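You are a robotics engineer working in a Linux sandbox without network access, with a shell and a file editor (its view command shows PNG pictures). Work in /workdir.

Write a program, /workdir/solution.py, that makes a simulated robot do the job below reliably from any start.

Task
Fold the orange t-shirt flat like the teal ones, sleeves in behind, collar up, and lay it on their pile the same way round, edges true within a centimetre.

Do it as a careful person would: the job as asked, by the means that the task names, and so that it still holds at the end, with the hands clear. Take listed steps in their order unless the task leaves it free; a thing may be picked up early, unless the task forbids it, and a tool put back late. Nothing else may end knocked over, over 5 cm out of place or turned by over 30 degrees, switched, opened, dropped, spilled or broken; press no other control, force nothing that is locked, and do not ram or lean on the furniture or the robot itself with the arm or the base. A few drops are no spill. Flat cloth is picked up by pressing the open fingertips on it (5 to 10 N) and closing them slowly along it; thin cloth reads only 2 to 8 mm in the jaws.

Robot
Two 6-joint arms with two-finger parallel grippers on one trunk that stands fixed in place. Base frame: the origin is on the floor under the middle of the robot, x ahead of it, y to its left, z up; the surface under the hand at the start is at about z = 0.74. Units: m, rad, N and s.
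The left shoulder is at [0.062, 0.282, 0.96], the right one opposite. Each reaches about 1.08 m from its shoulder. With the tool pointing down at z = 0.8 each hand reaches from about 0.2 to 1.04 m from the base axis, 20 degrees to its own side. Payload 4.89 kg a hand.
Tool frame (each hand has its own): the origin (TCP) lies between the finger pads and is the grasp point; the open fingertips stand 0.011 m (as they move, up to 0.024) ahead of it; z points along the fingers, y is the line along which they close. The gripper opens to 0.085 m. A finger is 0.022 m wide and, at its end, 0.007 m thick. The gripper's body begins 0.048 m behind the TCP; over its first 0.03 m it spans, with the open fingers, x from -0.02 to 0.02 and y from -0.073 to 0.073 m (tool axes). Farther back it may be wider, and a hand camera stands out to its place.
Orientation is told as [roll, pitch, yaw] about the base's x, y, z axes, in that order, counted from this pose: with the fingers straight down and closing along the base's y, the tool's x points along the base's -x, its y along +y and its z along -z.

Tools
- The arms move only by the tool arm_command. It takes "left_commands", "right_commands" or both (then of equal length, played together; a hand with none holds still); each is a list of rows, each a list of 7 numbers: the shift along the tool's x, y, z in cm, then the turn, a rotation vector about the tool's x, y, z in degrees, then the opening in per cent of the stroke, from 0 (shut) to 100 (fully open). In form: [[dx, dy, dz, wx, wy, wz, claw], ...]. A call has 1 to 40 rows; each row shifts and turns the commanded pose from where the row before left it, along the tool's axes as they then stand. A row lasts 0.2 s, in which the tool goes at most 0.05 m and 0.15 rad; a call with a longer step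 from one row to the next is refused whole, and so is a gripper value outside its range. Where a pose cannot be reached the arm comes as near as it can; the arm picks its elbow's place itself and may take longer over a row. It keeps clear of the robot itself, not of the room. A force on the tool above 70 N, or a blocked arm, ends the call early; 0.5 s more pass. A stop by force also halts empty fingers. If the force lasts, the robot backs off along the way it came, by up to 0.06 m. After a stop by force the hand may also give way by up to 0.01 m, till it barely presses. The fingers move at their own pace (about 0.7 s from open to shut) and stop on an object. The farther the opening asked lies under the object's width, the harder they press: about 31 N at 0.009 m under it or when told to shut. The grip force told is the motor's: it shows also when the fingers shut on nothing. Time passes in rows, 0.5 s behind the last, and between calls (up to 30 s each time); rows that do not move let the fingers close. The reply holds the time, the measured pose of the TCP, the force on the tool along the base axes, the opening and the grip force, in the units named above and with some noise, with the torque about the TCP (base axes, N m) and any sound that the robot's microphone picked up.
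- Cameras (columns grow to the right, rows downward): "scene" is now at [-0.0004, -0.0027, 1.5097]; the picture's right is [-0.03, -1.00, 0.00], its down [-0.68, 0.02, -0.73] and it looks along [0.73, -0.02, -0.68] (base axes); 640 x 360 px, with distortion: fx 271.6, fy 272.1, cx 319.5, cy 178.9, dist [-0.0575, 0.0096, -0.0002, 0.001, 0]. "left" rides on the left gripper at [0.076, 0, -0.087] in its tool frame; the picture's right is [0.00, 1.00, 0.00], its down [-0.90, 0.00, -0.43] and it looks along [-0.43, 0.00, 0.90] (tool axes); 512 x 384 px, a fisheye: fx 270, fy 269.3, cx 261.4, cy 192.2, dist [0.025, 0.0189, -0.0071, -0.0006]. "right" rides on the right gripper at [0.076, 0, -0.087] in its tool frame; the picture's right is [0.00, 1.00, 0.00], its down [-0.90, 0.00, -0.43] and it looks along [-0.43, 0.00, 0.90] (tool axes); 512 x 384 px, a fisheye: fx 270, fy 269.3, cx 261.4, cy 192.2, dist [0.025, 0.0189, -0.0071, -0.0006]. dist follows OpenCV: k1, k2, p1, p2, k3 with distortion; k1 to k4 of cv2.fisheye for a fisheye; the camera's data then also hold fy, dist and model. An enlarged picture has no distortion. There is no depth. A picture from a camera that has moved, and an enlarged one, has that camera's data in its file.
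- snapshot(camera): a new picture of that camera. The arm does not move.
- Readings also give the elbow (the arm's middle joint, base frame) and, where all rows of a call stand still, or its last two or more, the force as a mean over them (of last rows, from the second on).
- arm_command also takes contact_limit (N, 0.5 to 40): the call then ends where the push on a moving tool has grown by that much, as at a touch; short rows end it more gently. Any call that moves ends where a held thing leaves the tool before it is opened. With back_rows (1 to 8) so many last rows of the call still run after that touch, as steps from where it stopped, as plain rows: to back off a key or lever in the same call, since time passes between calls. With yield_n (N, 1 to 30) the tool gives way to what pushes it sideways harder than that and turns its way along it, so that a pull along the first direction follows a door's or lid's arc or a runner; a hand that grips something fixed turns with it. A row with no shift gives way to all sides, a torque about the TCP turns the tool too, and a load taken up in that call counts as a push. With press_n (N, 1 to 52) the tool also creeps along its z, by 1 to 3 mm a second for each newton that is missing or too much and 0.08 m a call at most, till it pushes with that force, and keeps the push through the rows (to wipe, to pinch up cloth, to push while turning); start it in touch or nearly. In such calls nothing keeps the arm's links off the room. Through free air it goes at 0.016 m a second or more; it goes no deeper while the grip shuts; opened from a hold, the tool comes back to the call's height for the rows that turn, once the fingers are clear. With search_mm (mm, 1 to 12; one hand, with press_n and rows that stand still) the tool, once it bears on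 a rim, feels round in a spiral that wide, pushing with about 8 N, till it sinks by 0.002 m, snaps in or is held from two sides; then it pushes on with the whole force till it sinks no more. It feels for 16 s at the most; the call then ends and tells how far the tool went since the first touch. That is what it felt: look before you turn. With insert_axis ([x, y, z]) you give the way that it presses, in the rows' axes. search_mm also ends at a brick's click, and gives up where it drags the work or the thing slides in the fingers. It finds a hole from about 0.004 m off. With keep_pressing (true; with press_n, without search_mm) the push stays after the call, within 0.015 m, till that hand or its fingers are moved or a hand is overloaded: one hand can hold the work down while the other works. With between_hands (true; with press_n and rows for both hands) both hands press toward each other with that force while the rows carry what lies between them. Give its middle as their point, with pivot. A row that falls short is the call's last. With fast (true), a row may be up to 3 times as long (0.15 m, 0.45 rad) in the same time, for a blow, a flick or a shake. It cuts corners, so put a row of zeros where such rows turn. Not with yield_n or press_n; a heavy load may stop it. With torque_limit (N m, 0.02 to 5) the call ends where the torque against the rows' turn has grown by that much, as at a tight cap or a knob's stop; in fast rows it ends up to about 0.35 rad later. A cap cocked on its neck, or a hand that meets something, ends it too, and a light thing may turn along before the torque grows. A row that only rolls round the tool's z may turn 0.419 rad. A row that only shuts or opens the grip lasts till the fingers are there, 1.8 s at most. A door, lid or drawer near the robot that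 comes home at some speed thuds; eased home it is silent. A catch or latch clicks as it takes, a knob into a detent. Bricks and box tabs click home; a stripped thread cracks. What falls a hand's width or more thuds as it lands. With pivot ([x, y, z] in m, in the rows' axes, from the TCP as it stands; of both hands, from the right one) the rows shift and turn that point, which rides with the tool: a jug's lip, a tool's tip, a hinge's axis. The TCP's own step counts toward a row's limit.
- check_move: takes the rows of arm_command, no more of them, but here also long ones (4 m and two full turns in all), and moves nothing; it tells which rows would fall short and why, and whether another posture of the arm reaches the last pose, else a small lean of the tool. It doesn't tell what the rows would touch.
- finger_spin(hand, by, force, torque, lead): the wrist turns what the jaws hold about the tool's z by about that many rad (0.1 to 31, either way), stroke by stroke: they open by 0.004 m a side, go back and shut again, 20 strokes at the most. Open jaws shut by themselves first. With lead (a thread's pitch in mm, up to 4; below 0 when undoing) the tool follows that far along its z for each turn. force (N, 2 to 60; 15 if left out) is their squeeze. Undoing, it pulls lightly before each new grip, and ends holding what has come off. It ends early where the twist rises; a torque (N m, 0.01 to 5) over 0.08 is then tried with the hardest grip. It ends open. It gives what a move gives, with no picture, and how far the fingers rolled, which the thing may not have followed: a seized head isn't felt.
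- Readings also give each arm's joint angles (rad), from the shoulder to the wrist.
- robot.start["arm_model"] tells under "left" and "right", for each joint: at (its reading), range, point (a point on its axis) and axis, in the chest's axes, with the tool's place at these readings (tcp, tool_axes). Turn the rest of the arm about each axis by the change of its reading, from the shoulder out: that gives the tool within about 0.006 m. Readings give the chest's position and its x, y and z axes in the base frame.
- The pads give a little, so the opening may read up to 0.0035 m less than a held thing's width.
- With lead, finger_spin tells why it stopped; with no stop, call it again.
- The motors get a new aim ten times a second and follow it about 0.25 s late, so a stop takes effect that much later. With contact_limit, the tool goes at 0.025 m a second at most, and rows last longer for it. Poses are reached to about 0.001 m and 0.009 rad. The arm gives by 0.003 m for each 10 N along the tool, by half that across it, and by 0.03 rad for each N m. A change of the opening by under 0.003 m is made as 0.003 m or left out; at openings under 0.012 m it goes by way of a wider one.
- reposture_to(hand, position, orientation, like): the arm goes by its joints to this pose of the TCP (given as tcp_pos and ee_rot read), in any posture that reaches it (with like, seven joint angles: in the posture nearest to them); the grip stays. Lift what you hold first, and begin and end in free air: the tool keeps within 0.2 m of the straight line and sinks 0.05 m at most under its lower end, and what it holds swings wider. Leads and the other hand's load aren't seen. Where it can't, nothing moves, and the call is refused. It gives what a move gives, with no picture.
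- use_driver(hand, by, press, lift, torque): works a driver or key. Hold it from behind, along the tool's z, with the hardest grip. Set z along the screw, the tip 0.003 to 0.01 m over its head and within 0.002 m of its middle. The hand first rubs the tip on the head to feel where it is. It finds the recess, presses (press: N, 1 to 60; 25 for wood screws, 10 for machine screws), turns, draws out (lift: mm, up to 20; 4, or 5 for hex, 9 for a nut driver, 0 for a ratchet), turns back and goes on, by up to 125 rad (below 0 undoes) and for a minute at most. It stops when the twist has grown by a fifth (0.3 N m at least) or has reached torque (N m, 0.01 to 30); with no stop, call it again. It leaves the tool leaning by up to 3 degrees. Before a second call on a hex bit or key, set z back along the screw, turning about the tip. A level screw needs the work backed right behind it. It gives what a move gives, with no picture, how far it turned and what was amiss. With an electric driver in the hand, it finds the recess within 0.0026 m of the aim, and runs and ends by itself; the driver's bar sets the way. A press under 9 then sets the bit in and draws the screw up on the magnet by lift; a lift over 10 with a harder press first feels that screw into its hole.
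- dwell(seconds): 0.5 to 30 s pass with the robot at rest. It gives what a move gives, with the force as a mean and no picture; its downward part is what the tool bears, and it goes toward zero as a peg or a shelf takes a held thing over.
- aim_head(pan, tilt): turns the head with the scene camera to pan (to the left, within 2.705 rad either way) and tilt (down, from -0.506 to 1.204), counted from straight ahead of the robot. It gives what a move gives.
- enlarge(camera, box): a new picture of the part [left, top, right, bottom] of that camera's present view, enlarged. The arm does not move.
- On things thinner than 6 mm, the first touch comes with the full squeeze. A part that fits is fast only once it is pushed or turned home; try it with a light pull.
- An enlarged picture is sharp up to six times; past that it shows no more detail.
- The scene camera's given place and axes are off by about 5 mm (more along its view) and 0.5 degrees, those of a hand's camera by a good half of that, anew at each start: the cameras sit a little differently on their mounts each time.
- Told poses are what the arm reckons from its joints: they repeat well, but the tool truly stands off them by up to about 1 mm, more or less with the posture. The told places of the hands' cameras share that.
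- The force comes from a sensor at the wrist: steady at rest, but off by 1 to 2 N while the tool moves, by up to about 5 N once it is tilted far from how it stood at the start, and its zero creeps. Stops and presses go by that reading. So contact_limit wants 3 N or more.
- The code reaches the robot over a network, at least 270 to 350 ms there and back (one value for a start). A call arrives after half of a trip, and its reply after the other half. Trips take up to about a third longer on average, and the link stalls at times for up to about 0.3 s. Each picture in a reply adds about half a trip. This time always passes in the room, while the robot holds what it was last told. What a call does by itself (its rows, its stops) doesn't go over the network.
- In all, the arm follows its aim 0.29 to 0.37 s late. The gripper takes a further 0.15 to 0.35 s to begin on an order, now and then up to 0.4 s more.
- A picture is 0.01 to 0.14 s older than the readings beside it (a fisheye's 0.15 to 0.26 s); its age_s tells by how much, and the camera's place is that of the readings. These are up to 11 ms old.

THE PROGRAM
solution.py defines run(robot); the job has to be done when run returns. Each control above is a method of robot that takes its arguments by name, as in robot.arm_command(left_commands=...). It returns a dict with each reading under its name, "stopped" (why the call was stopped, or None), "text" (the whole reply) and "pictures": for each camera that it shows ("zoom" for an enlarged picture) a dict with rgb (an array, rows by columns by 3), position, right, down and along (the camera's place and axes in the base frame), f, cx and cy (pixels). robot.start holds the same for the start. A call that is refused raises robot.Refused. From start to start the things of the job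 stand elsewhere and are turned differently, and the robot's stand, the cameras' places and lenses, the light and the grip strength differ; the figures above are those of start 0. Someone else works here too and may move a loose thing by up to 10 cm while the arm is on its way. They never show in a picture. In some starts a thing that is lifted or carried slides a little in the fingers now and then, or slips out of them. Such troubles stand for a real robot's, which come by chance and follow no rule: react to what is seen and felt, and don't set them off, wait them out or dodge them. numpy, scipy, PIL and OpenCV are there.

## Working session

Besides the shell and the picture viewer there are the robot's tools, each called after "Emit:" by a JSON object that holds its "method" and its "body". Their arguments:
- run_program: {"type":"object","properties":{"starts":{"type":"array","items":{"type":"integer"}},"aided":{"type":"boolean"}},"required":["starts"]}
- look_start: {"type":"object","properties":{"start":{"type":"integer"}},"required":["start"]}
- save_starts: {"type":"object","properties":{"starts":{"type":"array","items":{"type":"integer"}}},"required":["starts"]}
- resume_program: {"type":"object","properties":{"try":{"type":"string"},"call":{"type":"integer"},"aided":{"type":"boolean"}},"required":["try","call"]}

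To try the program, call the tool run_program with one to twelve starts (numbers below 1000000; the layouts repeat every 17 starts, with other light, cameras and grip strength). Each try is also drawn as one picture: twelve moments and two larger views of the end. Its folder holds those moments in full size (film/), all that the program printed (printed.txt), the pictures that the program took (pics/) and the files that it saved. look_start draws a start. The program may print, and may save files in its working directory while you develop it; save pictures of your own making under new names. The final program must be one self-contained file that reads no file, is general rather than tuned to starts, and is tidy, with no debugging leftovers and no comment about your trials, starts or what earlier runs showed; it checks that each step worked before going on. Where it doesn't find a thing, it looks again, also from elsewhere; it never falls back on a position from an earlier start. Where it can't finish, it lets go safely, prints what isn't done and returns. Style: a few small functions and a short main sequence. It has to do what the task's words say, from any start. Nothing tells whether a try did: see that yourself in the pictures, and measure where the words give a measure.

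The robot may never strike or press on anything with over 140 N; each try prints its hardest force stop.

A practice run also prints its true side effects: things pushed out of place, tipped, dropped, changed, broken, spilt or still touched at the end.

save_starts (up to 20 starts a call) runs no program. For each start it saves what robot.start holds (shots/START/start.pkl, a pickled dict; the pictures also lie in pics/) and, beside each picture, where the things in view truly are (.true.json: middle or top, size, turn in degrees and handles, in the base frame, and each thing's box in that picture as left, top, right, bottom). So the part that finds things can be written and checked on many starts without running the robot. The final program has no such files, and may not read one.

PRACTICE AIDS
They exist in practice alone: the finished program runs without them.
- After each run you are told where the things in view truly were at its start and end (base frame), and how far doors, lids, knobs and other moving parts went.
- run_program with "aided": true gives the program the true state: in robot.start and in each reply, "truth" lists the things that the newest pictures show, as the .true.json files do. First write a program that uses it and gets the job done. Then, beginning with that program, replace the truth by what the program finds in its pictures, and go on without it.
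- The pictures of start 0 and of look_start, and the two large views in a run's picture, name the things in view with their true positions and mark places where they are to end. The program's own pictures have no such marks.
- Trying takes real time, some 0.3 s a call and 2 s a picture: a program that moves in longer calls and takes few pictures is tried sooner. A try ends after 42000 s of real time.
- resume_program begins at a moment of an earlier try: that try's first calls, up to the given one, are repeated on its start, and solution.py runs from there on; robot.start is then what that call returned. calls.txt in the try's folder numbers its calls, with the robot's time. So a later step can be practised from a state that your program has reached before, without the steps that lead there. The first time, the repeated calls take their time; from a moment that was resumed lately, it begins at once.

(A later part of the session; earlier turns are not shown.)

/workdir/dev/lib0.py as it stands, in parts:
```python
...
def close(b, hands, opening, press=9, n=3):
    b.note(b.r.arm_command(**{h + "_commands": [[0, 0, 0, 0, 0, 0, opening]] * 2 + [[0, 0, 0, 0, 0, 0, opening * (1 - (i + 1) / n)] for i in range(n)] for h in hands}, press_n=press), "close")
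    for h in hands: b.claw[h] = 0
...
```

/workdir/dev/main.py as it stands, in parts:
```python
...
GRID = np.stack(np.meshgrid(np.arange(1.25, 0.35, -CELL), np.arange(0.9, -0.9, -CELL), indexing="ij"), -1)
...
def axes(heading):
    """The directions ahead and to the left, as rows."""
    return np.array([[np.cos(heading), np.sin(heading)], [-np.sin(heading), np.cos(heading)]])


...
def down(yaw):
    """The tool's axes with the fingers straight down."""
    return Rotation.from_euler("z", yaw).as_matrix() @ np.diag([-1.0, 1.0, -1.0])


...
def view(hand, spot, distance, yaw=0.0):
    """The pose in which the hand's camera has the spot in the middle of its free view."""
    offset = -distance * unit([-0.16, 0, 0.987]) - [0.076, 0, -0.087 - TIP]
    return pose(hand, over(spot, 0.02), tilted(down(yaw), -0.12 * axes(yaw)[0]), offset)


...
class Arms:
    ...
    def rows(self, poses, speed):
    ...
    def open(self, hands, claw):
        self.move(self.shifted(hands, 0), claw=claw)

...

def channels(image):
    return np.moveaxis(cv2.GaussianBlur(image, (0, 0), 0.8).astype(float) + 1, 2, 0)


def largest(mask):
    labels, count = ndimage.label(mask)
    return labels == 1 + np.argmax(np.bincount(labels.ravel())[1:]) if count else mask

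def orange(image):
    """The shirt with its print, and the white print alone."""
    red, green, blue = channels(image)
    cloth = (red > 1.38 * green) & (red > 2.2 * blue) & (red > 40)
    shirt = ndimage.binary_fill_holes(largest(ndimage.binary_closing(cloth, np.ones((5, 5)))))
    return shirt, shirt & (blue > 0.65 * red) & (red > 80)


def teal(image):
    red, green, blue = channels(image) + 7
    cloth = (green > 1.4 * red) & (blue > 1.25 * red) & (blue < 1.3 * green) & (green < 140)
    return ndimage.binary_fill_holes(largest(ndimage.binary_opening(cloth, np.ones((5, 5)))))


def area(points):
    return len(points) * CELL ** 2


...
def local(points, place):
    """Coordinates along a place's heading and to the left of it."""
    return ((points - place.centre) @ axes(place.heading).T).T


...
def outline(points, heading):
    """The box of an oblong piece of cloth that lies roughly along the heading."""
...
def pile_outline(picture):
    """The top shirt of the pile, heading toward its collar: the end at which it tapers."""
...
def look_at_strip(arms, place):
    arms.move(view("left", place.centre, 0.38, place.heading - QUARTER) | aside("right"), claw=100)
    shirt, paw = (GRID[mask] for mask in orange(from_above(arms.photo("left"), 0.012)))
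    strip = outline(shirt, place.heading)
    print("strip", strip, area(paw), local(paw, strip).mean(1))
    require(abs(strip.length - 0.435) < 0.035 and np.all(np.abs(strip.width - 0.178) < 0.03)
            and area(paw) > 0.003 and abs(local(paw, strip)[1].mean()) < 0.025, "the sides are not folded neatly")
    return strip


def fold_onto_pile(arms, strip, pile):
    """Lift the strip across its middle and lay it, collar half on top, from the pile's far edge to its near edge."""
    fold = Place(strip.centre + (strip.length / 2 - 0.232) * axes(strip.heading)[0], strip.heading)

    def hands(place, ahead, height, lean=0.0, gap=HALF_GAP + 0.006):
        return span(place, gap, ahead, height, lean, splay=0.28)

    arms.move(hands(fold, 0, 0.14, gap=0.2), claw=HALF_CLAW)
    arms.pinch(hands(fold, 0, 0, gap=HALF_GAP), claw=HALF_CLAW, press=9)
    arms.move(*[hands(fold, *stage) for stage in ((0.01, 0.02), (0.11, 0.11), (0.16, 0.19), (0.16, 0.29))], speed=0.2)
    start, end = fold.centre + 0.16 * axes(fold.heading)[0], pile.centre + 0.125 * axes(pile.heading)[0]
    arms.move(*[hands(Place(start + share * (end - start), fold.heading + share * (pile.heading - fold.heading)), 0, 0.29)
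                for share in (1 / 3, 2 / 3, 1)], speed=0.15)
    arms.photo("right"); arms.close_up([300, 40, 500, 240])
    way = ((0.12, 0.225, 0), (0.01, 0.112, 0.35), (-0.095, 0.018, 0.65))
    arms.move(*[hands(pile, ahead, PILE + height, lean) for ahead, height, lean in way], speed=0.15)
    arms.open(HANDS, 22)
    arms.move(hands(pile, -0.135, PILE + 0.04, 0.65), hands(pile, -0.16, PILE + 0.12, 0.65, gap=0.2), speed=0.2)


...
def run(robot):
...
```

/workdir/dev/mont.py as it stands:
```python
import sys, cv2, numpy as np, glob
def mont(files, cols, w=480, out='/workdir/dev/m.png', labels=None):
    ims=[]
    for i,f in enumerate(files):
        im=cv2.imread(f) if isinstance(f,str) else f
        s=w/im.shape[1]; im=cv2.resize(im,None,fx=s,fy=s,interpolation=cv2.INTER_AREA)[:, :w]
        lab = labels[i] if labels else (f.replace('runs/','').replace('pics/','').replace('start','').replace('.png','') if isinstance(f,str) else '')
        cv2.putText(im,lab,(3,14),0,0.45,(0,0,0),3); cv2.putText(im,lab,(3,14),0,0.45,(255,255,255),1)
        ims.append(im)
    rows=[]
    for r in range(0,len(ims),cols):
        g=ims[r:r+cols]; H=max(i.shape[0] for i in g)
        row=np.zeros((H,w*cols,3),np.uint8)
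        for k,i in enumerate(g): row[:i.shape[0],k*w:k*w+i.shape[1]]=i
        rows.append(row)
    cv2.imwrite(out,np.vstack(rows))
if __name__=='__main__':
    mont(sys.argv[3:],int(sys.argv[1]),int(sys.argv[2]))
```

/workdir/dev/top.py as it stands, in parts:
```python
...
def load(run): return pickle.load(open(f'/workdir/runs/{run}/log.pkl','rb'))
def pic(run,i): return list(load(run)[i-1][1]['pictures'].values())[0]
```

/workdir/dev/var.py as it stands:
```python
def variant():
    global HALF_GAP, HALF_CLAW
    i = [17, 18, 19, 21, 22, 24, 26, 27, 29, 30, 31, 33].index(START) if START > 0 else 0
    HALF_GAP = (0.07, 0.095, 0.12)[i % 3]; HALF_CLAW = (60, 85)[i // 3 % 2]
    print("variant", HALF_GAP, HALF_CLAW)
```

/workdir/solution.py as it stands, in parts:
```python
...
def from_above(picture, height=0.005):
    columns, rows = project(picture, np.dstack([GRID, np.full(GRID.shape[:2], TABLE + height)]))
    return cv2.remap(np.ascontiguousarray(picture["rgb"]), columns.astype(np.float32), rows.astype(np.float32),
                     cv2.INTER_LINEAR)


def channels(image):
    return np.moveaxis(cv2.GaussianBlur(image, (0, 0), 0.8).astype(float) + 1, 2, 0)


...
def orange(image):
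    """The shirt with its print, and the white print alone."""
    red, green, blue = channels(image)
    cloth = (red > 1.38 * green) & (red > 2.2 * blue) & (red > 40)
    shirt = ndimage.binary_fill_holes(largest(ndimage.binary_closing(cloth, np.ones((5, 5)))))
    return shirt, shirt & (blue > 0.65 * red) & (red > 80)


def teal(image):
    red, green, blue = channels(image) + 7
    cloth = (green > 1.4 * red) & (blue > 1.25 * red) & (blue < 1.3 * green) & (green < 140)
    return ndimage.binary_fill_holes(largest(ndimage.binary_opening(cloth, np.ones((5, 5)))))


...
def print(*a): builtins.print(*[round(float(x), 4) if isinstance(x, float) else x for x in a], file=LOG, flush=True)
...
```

```bash
cd /workdir; cat > /tmp/t.py <<'E'
import os,sys,pickle,cv2,numpy as np,glob
os.chdir('/tmp'); sys.path.insert(0,'/workdir'); sys.path.insert(0,'/workdir/dev')
import solution as S
from top import *
np.set_printoptions(precision=2,suppress=True,linewidth=200)
ims=[]
for p in sorted(glob.glob('/workdir/runs/004_*')):
    L=load(os.path.basename(p)); z=[i for i,(w,r) in enumerate(L) if 'zoom' in w]
    o=S.from_above(L[z[0]][1]['pictures']['zoom']); m=S.teal(o); c=S.channels(o)+7
    d=cv2.erode(m.astype(np.uint8),np.ones((5,5)))>0
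    r,g,b=[x[d] for x in c]; sh=S.orange(o)[0]; sh=cv2.erode(sh.astype(np.uint8),np.ones((5,5)))>0; R,G,B=[x[sh]-7 for x in c]
    print(p[-7:],np.median(r),np.median(g),np.median(b),'g/r',np.percentile(g/r,[5,50]),'b/r',np.percentile(b/r,[5,50]),'| orange r/g',np.percentile(R/G,[1,50]),'r/b',np.percentile(R/B,[1,50]),'table',c[:,330,380]-7)
    if p[-2:] in ('12','t6','t1'): ims.append(L[z[0]][1]['pictures']['zoom']['rgb'][:,:,::-1].copy())
mont(ims,3,600)
E
python3 /tmp/t.py
```

```text
_start0 72.0 107.0 109.0 g/r [1.43 1.49] b/r [1.45 1.51] | orange r/g [1.52 1.63] r/b [2.67 3.24] table [205. 197. 174.]
_start1 58.0 88.0 90.0 g/r [1.42 1.52] b/r [1.45 1.56] | orange r/g [1.53 1.6 ] r/b [2.58 3.09] table [175. 174. 153.]
start10 74.0 110.0 116.0 g/r [1.43 1.48] b/r [1.51 1.57] | orange r/g [1.54 1.65] r/b [2.63 3.08] table [211. 200. 182.]
start11 67.0 101.0 107.0 g/r [1.45 1.51] b/r [1.52 1.6 ] | orange r/g [1.53 1.61] r/b [2.45 2.97] table [204. 199. 179.]
start12 69.0 106.0 103.0 g/r [1.42 1.49] b/r [1.38 1.46] | orange r/g [1.54 1.67] r/b [2.86 3.43] table [211. 197. 167.]
start15 73.0 110.0 108.0 g/r [1.44 1.49] b/r [1.42 1.47] | orange r/g [1.43 1.61] r/b [2.63 3.23] table [209. 202. 176.]
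_start2 64.0 96.0 103.0 g/r [1.44 1.5 ] b/r [1.54 1.61] | orange r/g [1.57 1.65] r/b [2.52 3.07] table [190. 184. 167.]
_start3 80.0 120.0 119.0 g/r [1.44 1.49] b/r [1.42 1.48] | orange r/g [1.41 1.59] r/b [2.7  3.23] table [224. 217. 192.]
_start5 61.0 93.0 95.0 g/r [1.45 1.52] b/r [1.48 1.56] | orange r/g [1.49 1.59] r/b [2.64 3.14] table [180. 176. 157.]
_start6 61.0 93.0 92.0 g/r [1.43 1.5 ] b/r [1.42 1.48] | orange r/g [1.63 1.73] r/b [2.9  3.56] table [192. 179. 151.]
_start7 72.0 107.0 110.0 g/r [1.43 1.49] b/r [1.47 1.54] | orange r/g [1.42 1.56] r/b [2.51 3.02] table [199. 198. 181.]
_start8 68.0 104.0 109.0 g/r [1.43 1.52] b/r [1.49 1.59] | orange r/g [1.47 1.6 ] r/b [2.55 3.05] table [196. 191. 172.]
```

View /workdir/dev/m.png

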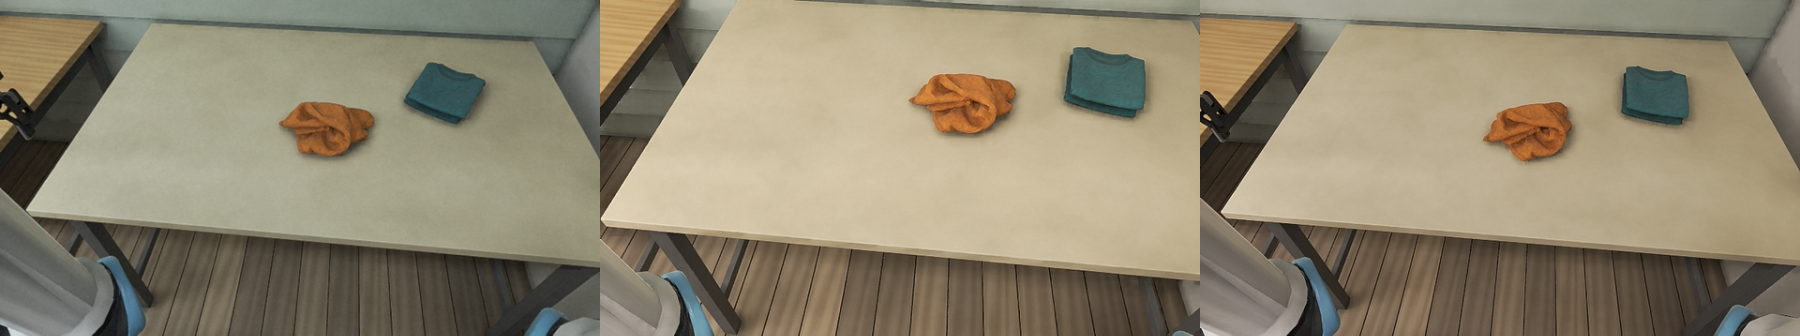

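```bash
cd /workdir; python3 - <<'E'
s=open('dev/main.py').read()
s=s.replace('''def channels(image):
    return np.moveaxis(cv2.GaussianBlur(image, (0, 0), 0.8).astype(float) + 1, 2, 0)
''','''def channels(image):
    """Red, green and blue as shares of the table top's, which is the brightest large thing in view."""
    image = cv2.GaussianBlur(image, (0, 0), 0.8).astype(float) + 4
    lit = image[image[..., 1] > 20]
    table = np.median(lit[lit[:, 1] >= np.percentile(lit[:, 1], 70)], axis=0)
    return np.moveaxis(image / table, 2, 0)
''')
s=s.replace('''    cloth = (red > 1.38 * green) & (red > 2.2 * blue) & (red > 40)''','''    cloth = (red > 1.32 * green) & (red > 1.8 * blue) & (red > 0.2)''')
s=s.replace('''shirt & (blue > 0.65 * red) & (red > 80)''','''shirt & (blue > 0.75 * red) & (red > 0.4)''')
s=s.replace('''    red, green, blue = channels(image) + 7
    cloth = (green > 1.4 * red) & (blue > 1.25 * red) & (blue < 1.3 * green) & (green < 140)''','''    red, green, blue = channels(image)
    cloth = (green > 1.27 * red) & (blue > 1.27 * red) & (blue < 1.27 * green) & (green < 0.75)''')
open('dev/main.py','w').write(s)
E
cat dev/main.py dev/wrap.py dev/var.py > solution.py
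cat > /tmp/t.py <<'E'
import os,sys,pickle,cv2,numpy as np,glob
os.chdir('/tmp'); sys.path.insert(0,'/workdir'); sys.path.insert(0,'/workdir/dev')
import solution as S
from top import load,pic
np.set_printoptions(precision=3,suppress=True,linewidth=200)
for k in (0,1,2,7,10,11,12,16):
    L=load(f'019_start{k}')
    for i in (4,-1):
        r=L[i][1]; T=[t for t in r['truth'] if 'teal' in t['name']]; t=max(T,key=lambda t:t['centre'][2])
        if i==-1 and k in (2,10,11,16): continue
        o=S.pile_outline(r['pictures']['right'])
        print(k,i,'err f,l',S.local(np.array([t['centre'][:2]]),o).ravel(),'deg',round(np.degrees(o.heading)-t['yaw']-90,1),round(o.length,3),o.width[[0,7,14]])
for p in sorted(glob.glob('/workdir/runs/004_*')):
    L=load(os.path.basename(p)); out=[]
    for w,r in L:
        if 'zoom' in w:
            o=S.from_above(r['pictures']['zoom']); T=S.GRID[S.teal(o)]; out.append(f"{S.area(T):.3f}@{T.mean(0)[1] if len(T) else 0:.2f}/{S.area(S.GRID[S.orange(o)[0]]):.3f}")
    print(p[-7:],*out)
L=load('011_start12'); p=L[10][1]['pictures']['zoom']; print(p['rgb'].shape,S.orange(p['rgb'])[1].sum())
p=pic('012_start12',6); print(S.orange(p['rgb'])[1].sum())
s,w=S.orange(S.from_above(pic('013_start12',5),0.012)); print(S.outline(S.GRID[s],-0.78),S.area(S.GRID[w]))
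E
python3 /tmp/t.py 2>&1 | cut -c1-200
```

```text
0 4 err f,l [0.007 0.   ] deg -0.4 0.213 [0.172 0.177 0.176]
0 -1 err f,l [0.006 0.001] deg -0.1 0.211 [0.171 0.175 0.177]
1 4 err f,l [0.008 0.002] deg 0.6 0.218 [0.165 0.173 0.177]
1 -1 err f,l [0.004 0.002] deg 0.5 0.215 [0.169 0.174 0.176]
2 4 err f,l [0.003 0.   ] deg 0.3 0.215 [0.17  0.175 0.176]
7 4 err f,l [ 0.003 -0.001] deg -0.3 0.214 [0.168 0.174 0.177]
7 -1 err f,l [ 0.001 -0.001] deg -0.3 0.21 [0.169 0.172 0.176]
10 4 err f,l [ 0.006 -0.001] deg 0.3 0.218 [0.175 0.178 0.179]
11 4 err f,l [ 0.004 -0.003] deg 0.4 0.211 [0.168 0.172 0.174]
12 4 err f,l [ 0.008 -0.004] deg 1.0 0.217 [0.167 0.173 0.173]
12 -1 err f,l [ 0.003 -0.004] deg 0.8 0.21 [0.168 0.173 0.173]
16 4 err f,l [0.007 0.001] deg -0.1 0.218 [0.171 0.176 0.178]
_start0 0.045@-0.40/0.038 0.045@-0.40/0.096 0.045@-0.40/0.067 0.045@-0.40/0.103 0.045@-0.40/0.052 0.045@-0.40/0.239 0.018@-0.38/0.076 0.045@-0.40/0.091
_start1 0.045@-0.37/0.039 0.044@-0.37/0.083 0.045@-0.37/0.045 0.045@-0.37/0.066 0.045@-0.37/0.067 0.045@-0.37/0.275 0.043@-0.37/0.074 0.045@-0.37/0.082
start10 0.044@-0.49/0.037 0.043@-0.49/0.074 0.044@-0.49/0.057 0.044@-0.49/0.086 0.044@-0.49/0.049 0.043@-0.49/0.240 0.010@-0.45/0.074 0.044@-0.49/0.079
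start11 0.047@-0.52/0.040 0.047@-0.52/0.120 0.047@-0.52/0.060 0.047@-0.52/0.111 0.047@-0.52/0.059 0.047@-0.52/0.212 0.004@-0.48/0.075 0.047@-0.52/0.082
start12 0.045@-0.45/0.039 0.045@-0.45/0.088 0.045@-0.44/0.054 0.045@-0.45/0.103 0.045@-0.45/0.053 0.045@-0.45/0.248 0.042@-0.44/0.071 0.045@-0.45/0.087
start15 0.045@-0.27/0.039 0.045@-0.27/0.110 0.045@-0.27/0.057 0.044@-0.28/0.105 0.045@-0.27/0.053 0.044@-0.27/0.229 0.023@-0.28/0.076 0.045@-0.27/0.083
_start2 0.044@-0.36/0.039 0.043@-0.36/0.088 0.044@-0.36/0.061 0.044@-0.36/0.090 0.044@-0.36/0.067 0.044@-0.36/0.214 0.018@-0.35/0.069 0.044@-0.36/0.085
_start3 0.045@-0.33/0.039 0.045@-0.33/0.088 0.045@-0.33/0.067 0.045@-0.33/0.098 0.045@-0.33/0.066 0.045@-0.33/0.228 0.013@-0.31/0.071 0.045@-0.33/0.079
_start5 0.045@-0.43/0.039 0.045@-0.43/0.088 0.045@-0.43/0.054 0.045@-0.43/0.123 0.045@-0.43/0.057 0.045@-0.43/0.245 0.040@-0.42/0.071 0.045@-0.43/0.092
_start6 0.045@-0.39/0.038 0.045@-0.39/0.084 0.045@-0.39/0.057 0.045@-0.39/0.107 0.045@-0.39/0.054 0.045@-0.39/0.262 0.041@-0.39/0.072 0.045@-0.39/0.086
_start7 0.038@-0.57/0.039 0.046@-0.58/0.077 0.039@-0.57/0.060 0.046@-0.58/0.092 0.039@-0.57/0.061 0.040@-0.57/0.246 0.005@-0.54/0.077 0.038@-0.57/0.084
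_start8 0.045@-0.40/0.039 0.045@-0.40/0.094 0.045@-0.40/0.061 0.045@-0.40/0.091 0.045@-0.40/0.051 0.045@-0.40/0.244 0.015@-0.39/0.077 0.045@-0.40/0.000
(358, 640, 3) 1460
0
Outline(centre=array([0.691, 0.199]), heading=np.float64(-0.7956223062671262), length=np.float64(0.42371883187112613), width=array([0.151, 0.171, 0.17 , 0.166, 0.164, 0.165, 0.167, 0.168, 0.167, 0.166
```

```bash
cd /workdir; sed -i 's/strip.length \/ 2 - 0.232/strip.length \/ 2 - 0.228/; s/abs(strip.length - 0.435) < 0.035 and np.all(np.abs(strip.width - 0.178) < 0.03)/abs(strip.length - 0.425) < 0.04 and np.all(np.abs(strip.width - 0.172) < 0.04)/' dev/main.py
cat > dev/dry.py <<'E'
# kinematic dry run: fake robot, canned top views
import sys, os, pickle, traceback, numpy as np, cv2
os.chdir('/tmp'); sys.path.insert(0,'/workdir'); sys.path.insert(0,'/workdir/dev')
open('log.txt','w').close()
from scipy.spatial.transform import Rotation as Rot
import solution as S
from top import load,pic
fa=S.from_above; L=load('004_start12')
def moved(im,c0,t0,c1,t1):
    q=(S.GRID-c1)@S.axes(t1).T@S.axes(t0)+c0
    return cv2.remap(im,((S.GRID[0,0,1]-q[...,1])/S.CELL).astype(np.float32),((S.GRID[0,0,0]-q[...,0])/S.CELL).astype(np.float32),1,borderMode=cv2.BORDER_REPLICATE)
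heaps=[fa(pic('004_start12',i)) for i in (3,10,19)]
diag=moved(fa(pic('004_start12',27)),(0,0),0,(0.06,0),0)
flat=fa(pic('011_start12',17)); strip=fa(pic('013_start12',5),0.012); pile=fa(pic('019_start12',5),0.032); packet=fa(pic('015_start12',13),0.015)
W={'pile':(np.array(eval(os.environ.get('PILE','0.969,-0.428'))),np.radians(float(os.environ.get('TH',-13)))),'n':0}
def from_above(p,h=0):
    st=[f.name for f in traceback.extract_stack()]
    if 'pinch_end' in st: W['n']+=1; return heaps[(W['n']-1)%3]
    if 'take_shoulder' in st: return diag
    if 'near_fold_line' in st: return flat
    if 'look_at_strip' in st: return strip
    if 'check_on_pile' in st: return moved(packet,(0.77,0.07),np.radians(55),*W['pile'])
    return moved(pile,(0.969,-0.428),np.radians(-13),*W['pile'])
S.from_above=from_above
sp=S.slide_pile
def slide(a,s,g,*r,**k): sp(a,s,g,*r,**k); W['pile']=(g.centre,g.heading)
S.slide_pile=slide
class Fake:
    def __init__(s): s.st=dict(L[0][1]); s.start=s.st
    def arm_command(s,**kw):
        st=dict(s.st); st['stopped']=None; who=[f.name for f in traceback.extract_stack()]
        for h in S.HANDS:
            if h+'_commands' not in kw: continue
            p=np.array(st[h+'_tcp_pos']); R=Rot.from_euler('xyz',st[h+'_ee_rot']).as_matrix()@S.down(0); rows=kw[h+'_commands']; assert 0<len(rows)<=40
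            for row in rows:
                assert np.linalg.norm(row[:3])<=5.001 and np.linalg.norm(row[3:6])<8.6 and 0<=row[6]<=100
                p=p+R@row[:3]/100; R=R@Rot.from_rotvec(np.radians(row[3:6])).as_matrix()
            if 'touch_down' in who: p[2]=0.792 if 'slide_pile' in who else 0.766; st['stopped']='touch'
            if 'pull_taut' in who: p=(p+np.array(st[h+'_tcp_pos']))/2; st['stopped']='touch'
            st[h+'_tcp_pos']=p.round(4).tolist(); st[h+'_ee_rot']=Rot.from_matrix(R@S.down(0)).as_euler('xyz').round(3).tolist(); st[h+'_gripper_width']=max(0.0036,rows[-1][6]*0.00085)
        st['t']=round(st['t']+0.2*len(rows)+0.85,1); s.st=st; return st
    def snapshot(s,camera): return {'pictures':{camera:pic('019_start12',5)}}
    def enlarge(s,camera,box): return {'pictures':{'zoom':pic('011_start12',11)}}
    def dwell(s,**k): return s.st
    def aim_head(s,pan,tilt): s.st=dict(s.st); s.st['head pan, tilt']=[pan,tilt]; return s.st
S.run(Fake())
E
cat dev/main.py dev/wrap.py dev/var.py > solution.py; python3 dev/dry.py; sed -E 's/ F\[[^]]*\]//g; s/ w[0-9]+ / /' /tmp/log.txt | cut -c1-175
```

```text
/tmp
EXC Trouble('the hands do not hold opposite corners')
variant 0.07 60
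[1] arm_ run/run t=3.7 l:[0.45, 0.58, 1.005][0.0, 0.0, 0.0] 85.0 r:[0.45, -0.58, 1.005][0.0, 0.0, 0.0] 85.0 
[2] aim_ run/search t=3.7 
[3] enla run/search t=None 
[4] enla find_shirt/search t=None 
[5] arm_ pinch_end/pinch t=7.5 l:[0.8525, 0.0274, 0.84][0.0, 0.0, -1.291] 38.2 
[6] arm_ pinch/touch_down t=11.5 l:[0.8525, 0.0274, 0.766][0.0, 0.0, -1.291] 38.2 touch
[7] arm_ pinch_end/pinch t=13.3 l:[0.8525, 0.0274, 0.766][0.0, 0.0, -1.291] 3.6 
[8] arm_ hold_opposite_corners/trail t=19.4 l:[0.6, 0.45, 0.82][0.0, 0.0, -1.291] 3.6 
[9] arm_ let_go/open t=20.4 l:[0.6, 0.45, 0.82][0.0, 0.0, -1.291] 51.0 
[10] arm_ hold_opposite_corners/let_go t=21.6 l:[0.6, 0.45, 0.9][0.0, 0.0, -1.291] 51.0 
[11] enla find_shirt/search t=None 
[12] arm_ pinch_end/pinch t=24.7 l:[0.6403, 0.0523, 0.776][0.0, 0.0, -1.206] 38.2 
[13] arm_ pinch/touch_down t=26.8 l:[0.6403, 0.0523, 0.766][0.0, 0.0, -1.206] 38.2 touch
[14] arm_ pinch_end/pinch t=28.7 l:[0.6403, 0.0523, 0.766][0.0, 0.0, -1.206] 3.6 
[15] arm_ hold_opposite_corners/trail t=35.4 l:[0.6, 0.5, 0.9][0.0, 0.0, -1.206] 3.6 
[16] enla find_shirt/search t=None 
[17] arm_ pinch_end/pinch t=39.9 r:[0.5305, 0.1561, 0.776][0.0, 0.0, 1.26] 38.2 
[18] arm_ pinch/touch_down t=42.0 r:[0.5305, 0.1561, 0.766][0.0, 0.0, 1.26] 38.2 touch
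[19] arm_ pinch_end/pinch t=43.9 r:[0.5305, 0.1561, 0.766][0.0, 0.0, 1.26] 3.6 
[20] arm_ run/hold_opposite_corners t=46.8 l:[0.62, 0.3178, 1.2][0.0, 0.0, -1.206] 3.6 r:[0.62, -0.0178, 1.2][0.0, 0.0, 1.26] 3.6 
[21] arm_ hold_opposite_corners/pull_taut t=48.9 l:[0.62, 0.3478, 1.2][0.0, 0.0, -1.206] 3.6 r:[0.62, -0.0478, 1.2][0.0, 0.0, 1.26] 3.6 touch
Traceback (most recent call last):
  File "/workdir/solution.py", line 535, in run
    try: _run(Spy(robot))
         ~~~~^^^^^^^^^^^^
  File "/workdir/solution.py", line 494, in run
    hold_opposite_corners(arms)
    ~~~~~~~~~~~~~~~~~~~~~^^^^^^
  File "/workdir/solution.py", line 346, in hold_opposite_corners
    require(gap > 0.39, "the hands do not hold opposite corners")
    ~~~~~~~^^^^^^^^^^^^^^^^^^^^^^^^^^^^^^^^^^^^^^^^^^^^^^^^^^^^^^
  File "/workdir/solution.py", line 39, in require
    raise Trouble(complaint)
solution.Trouble: the hands do not hold opposite corners
```

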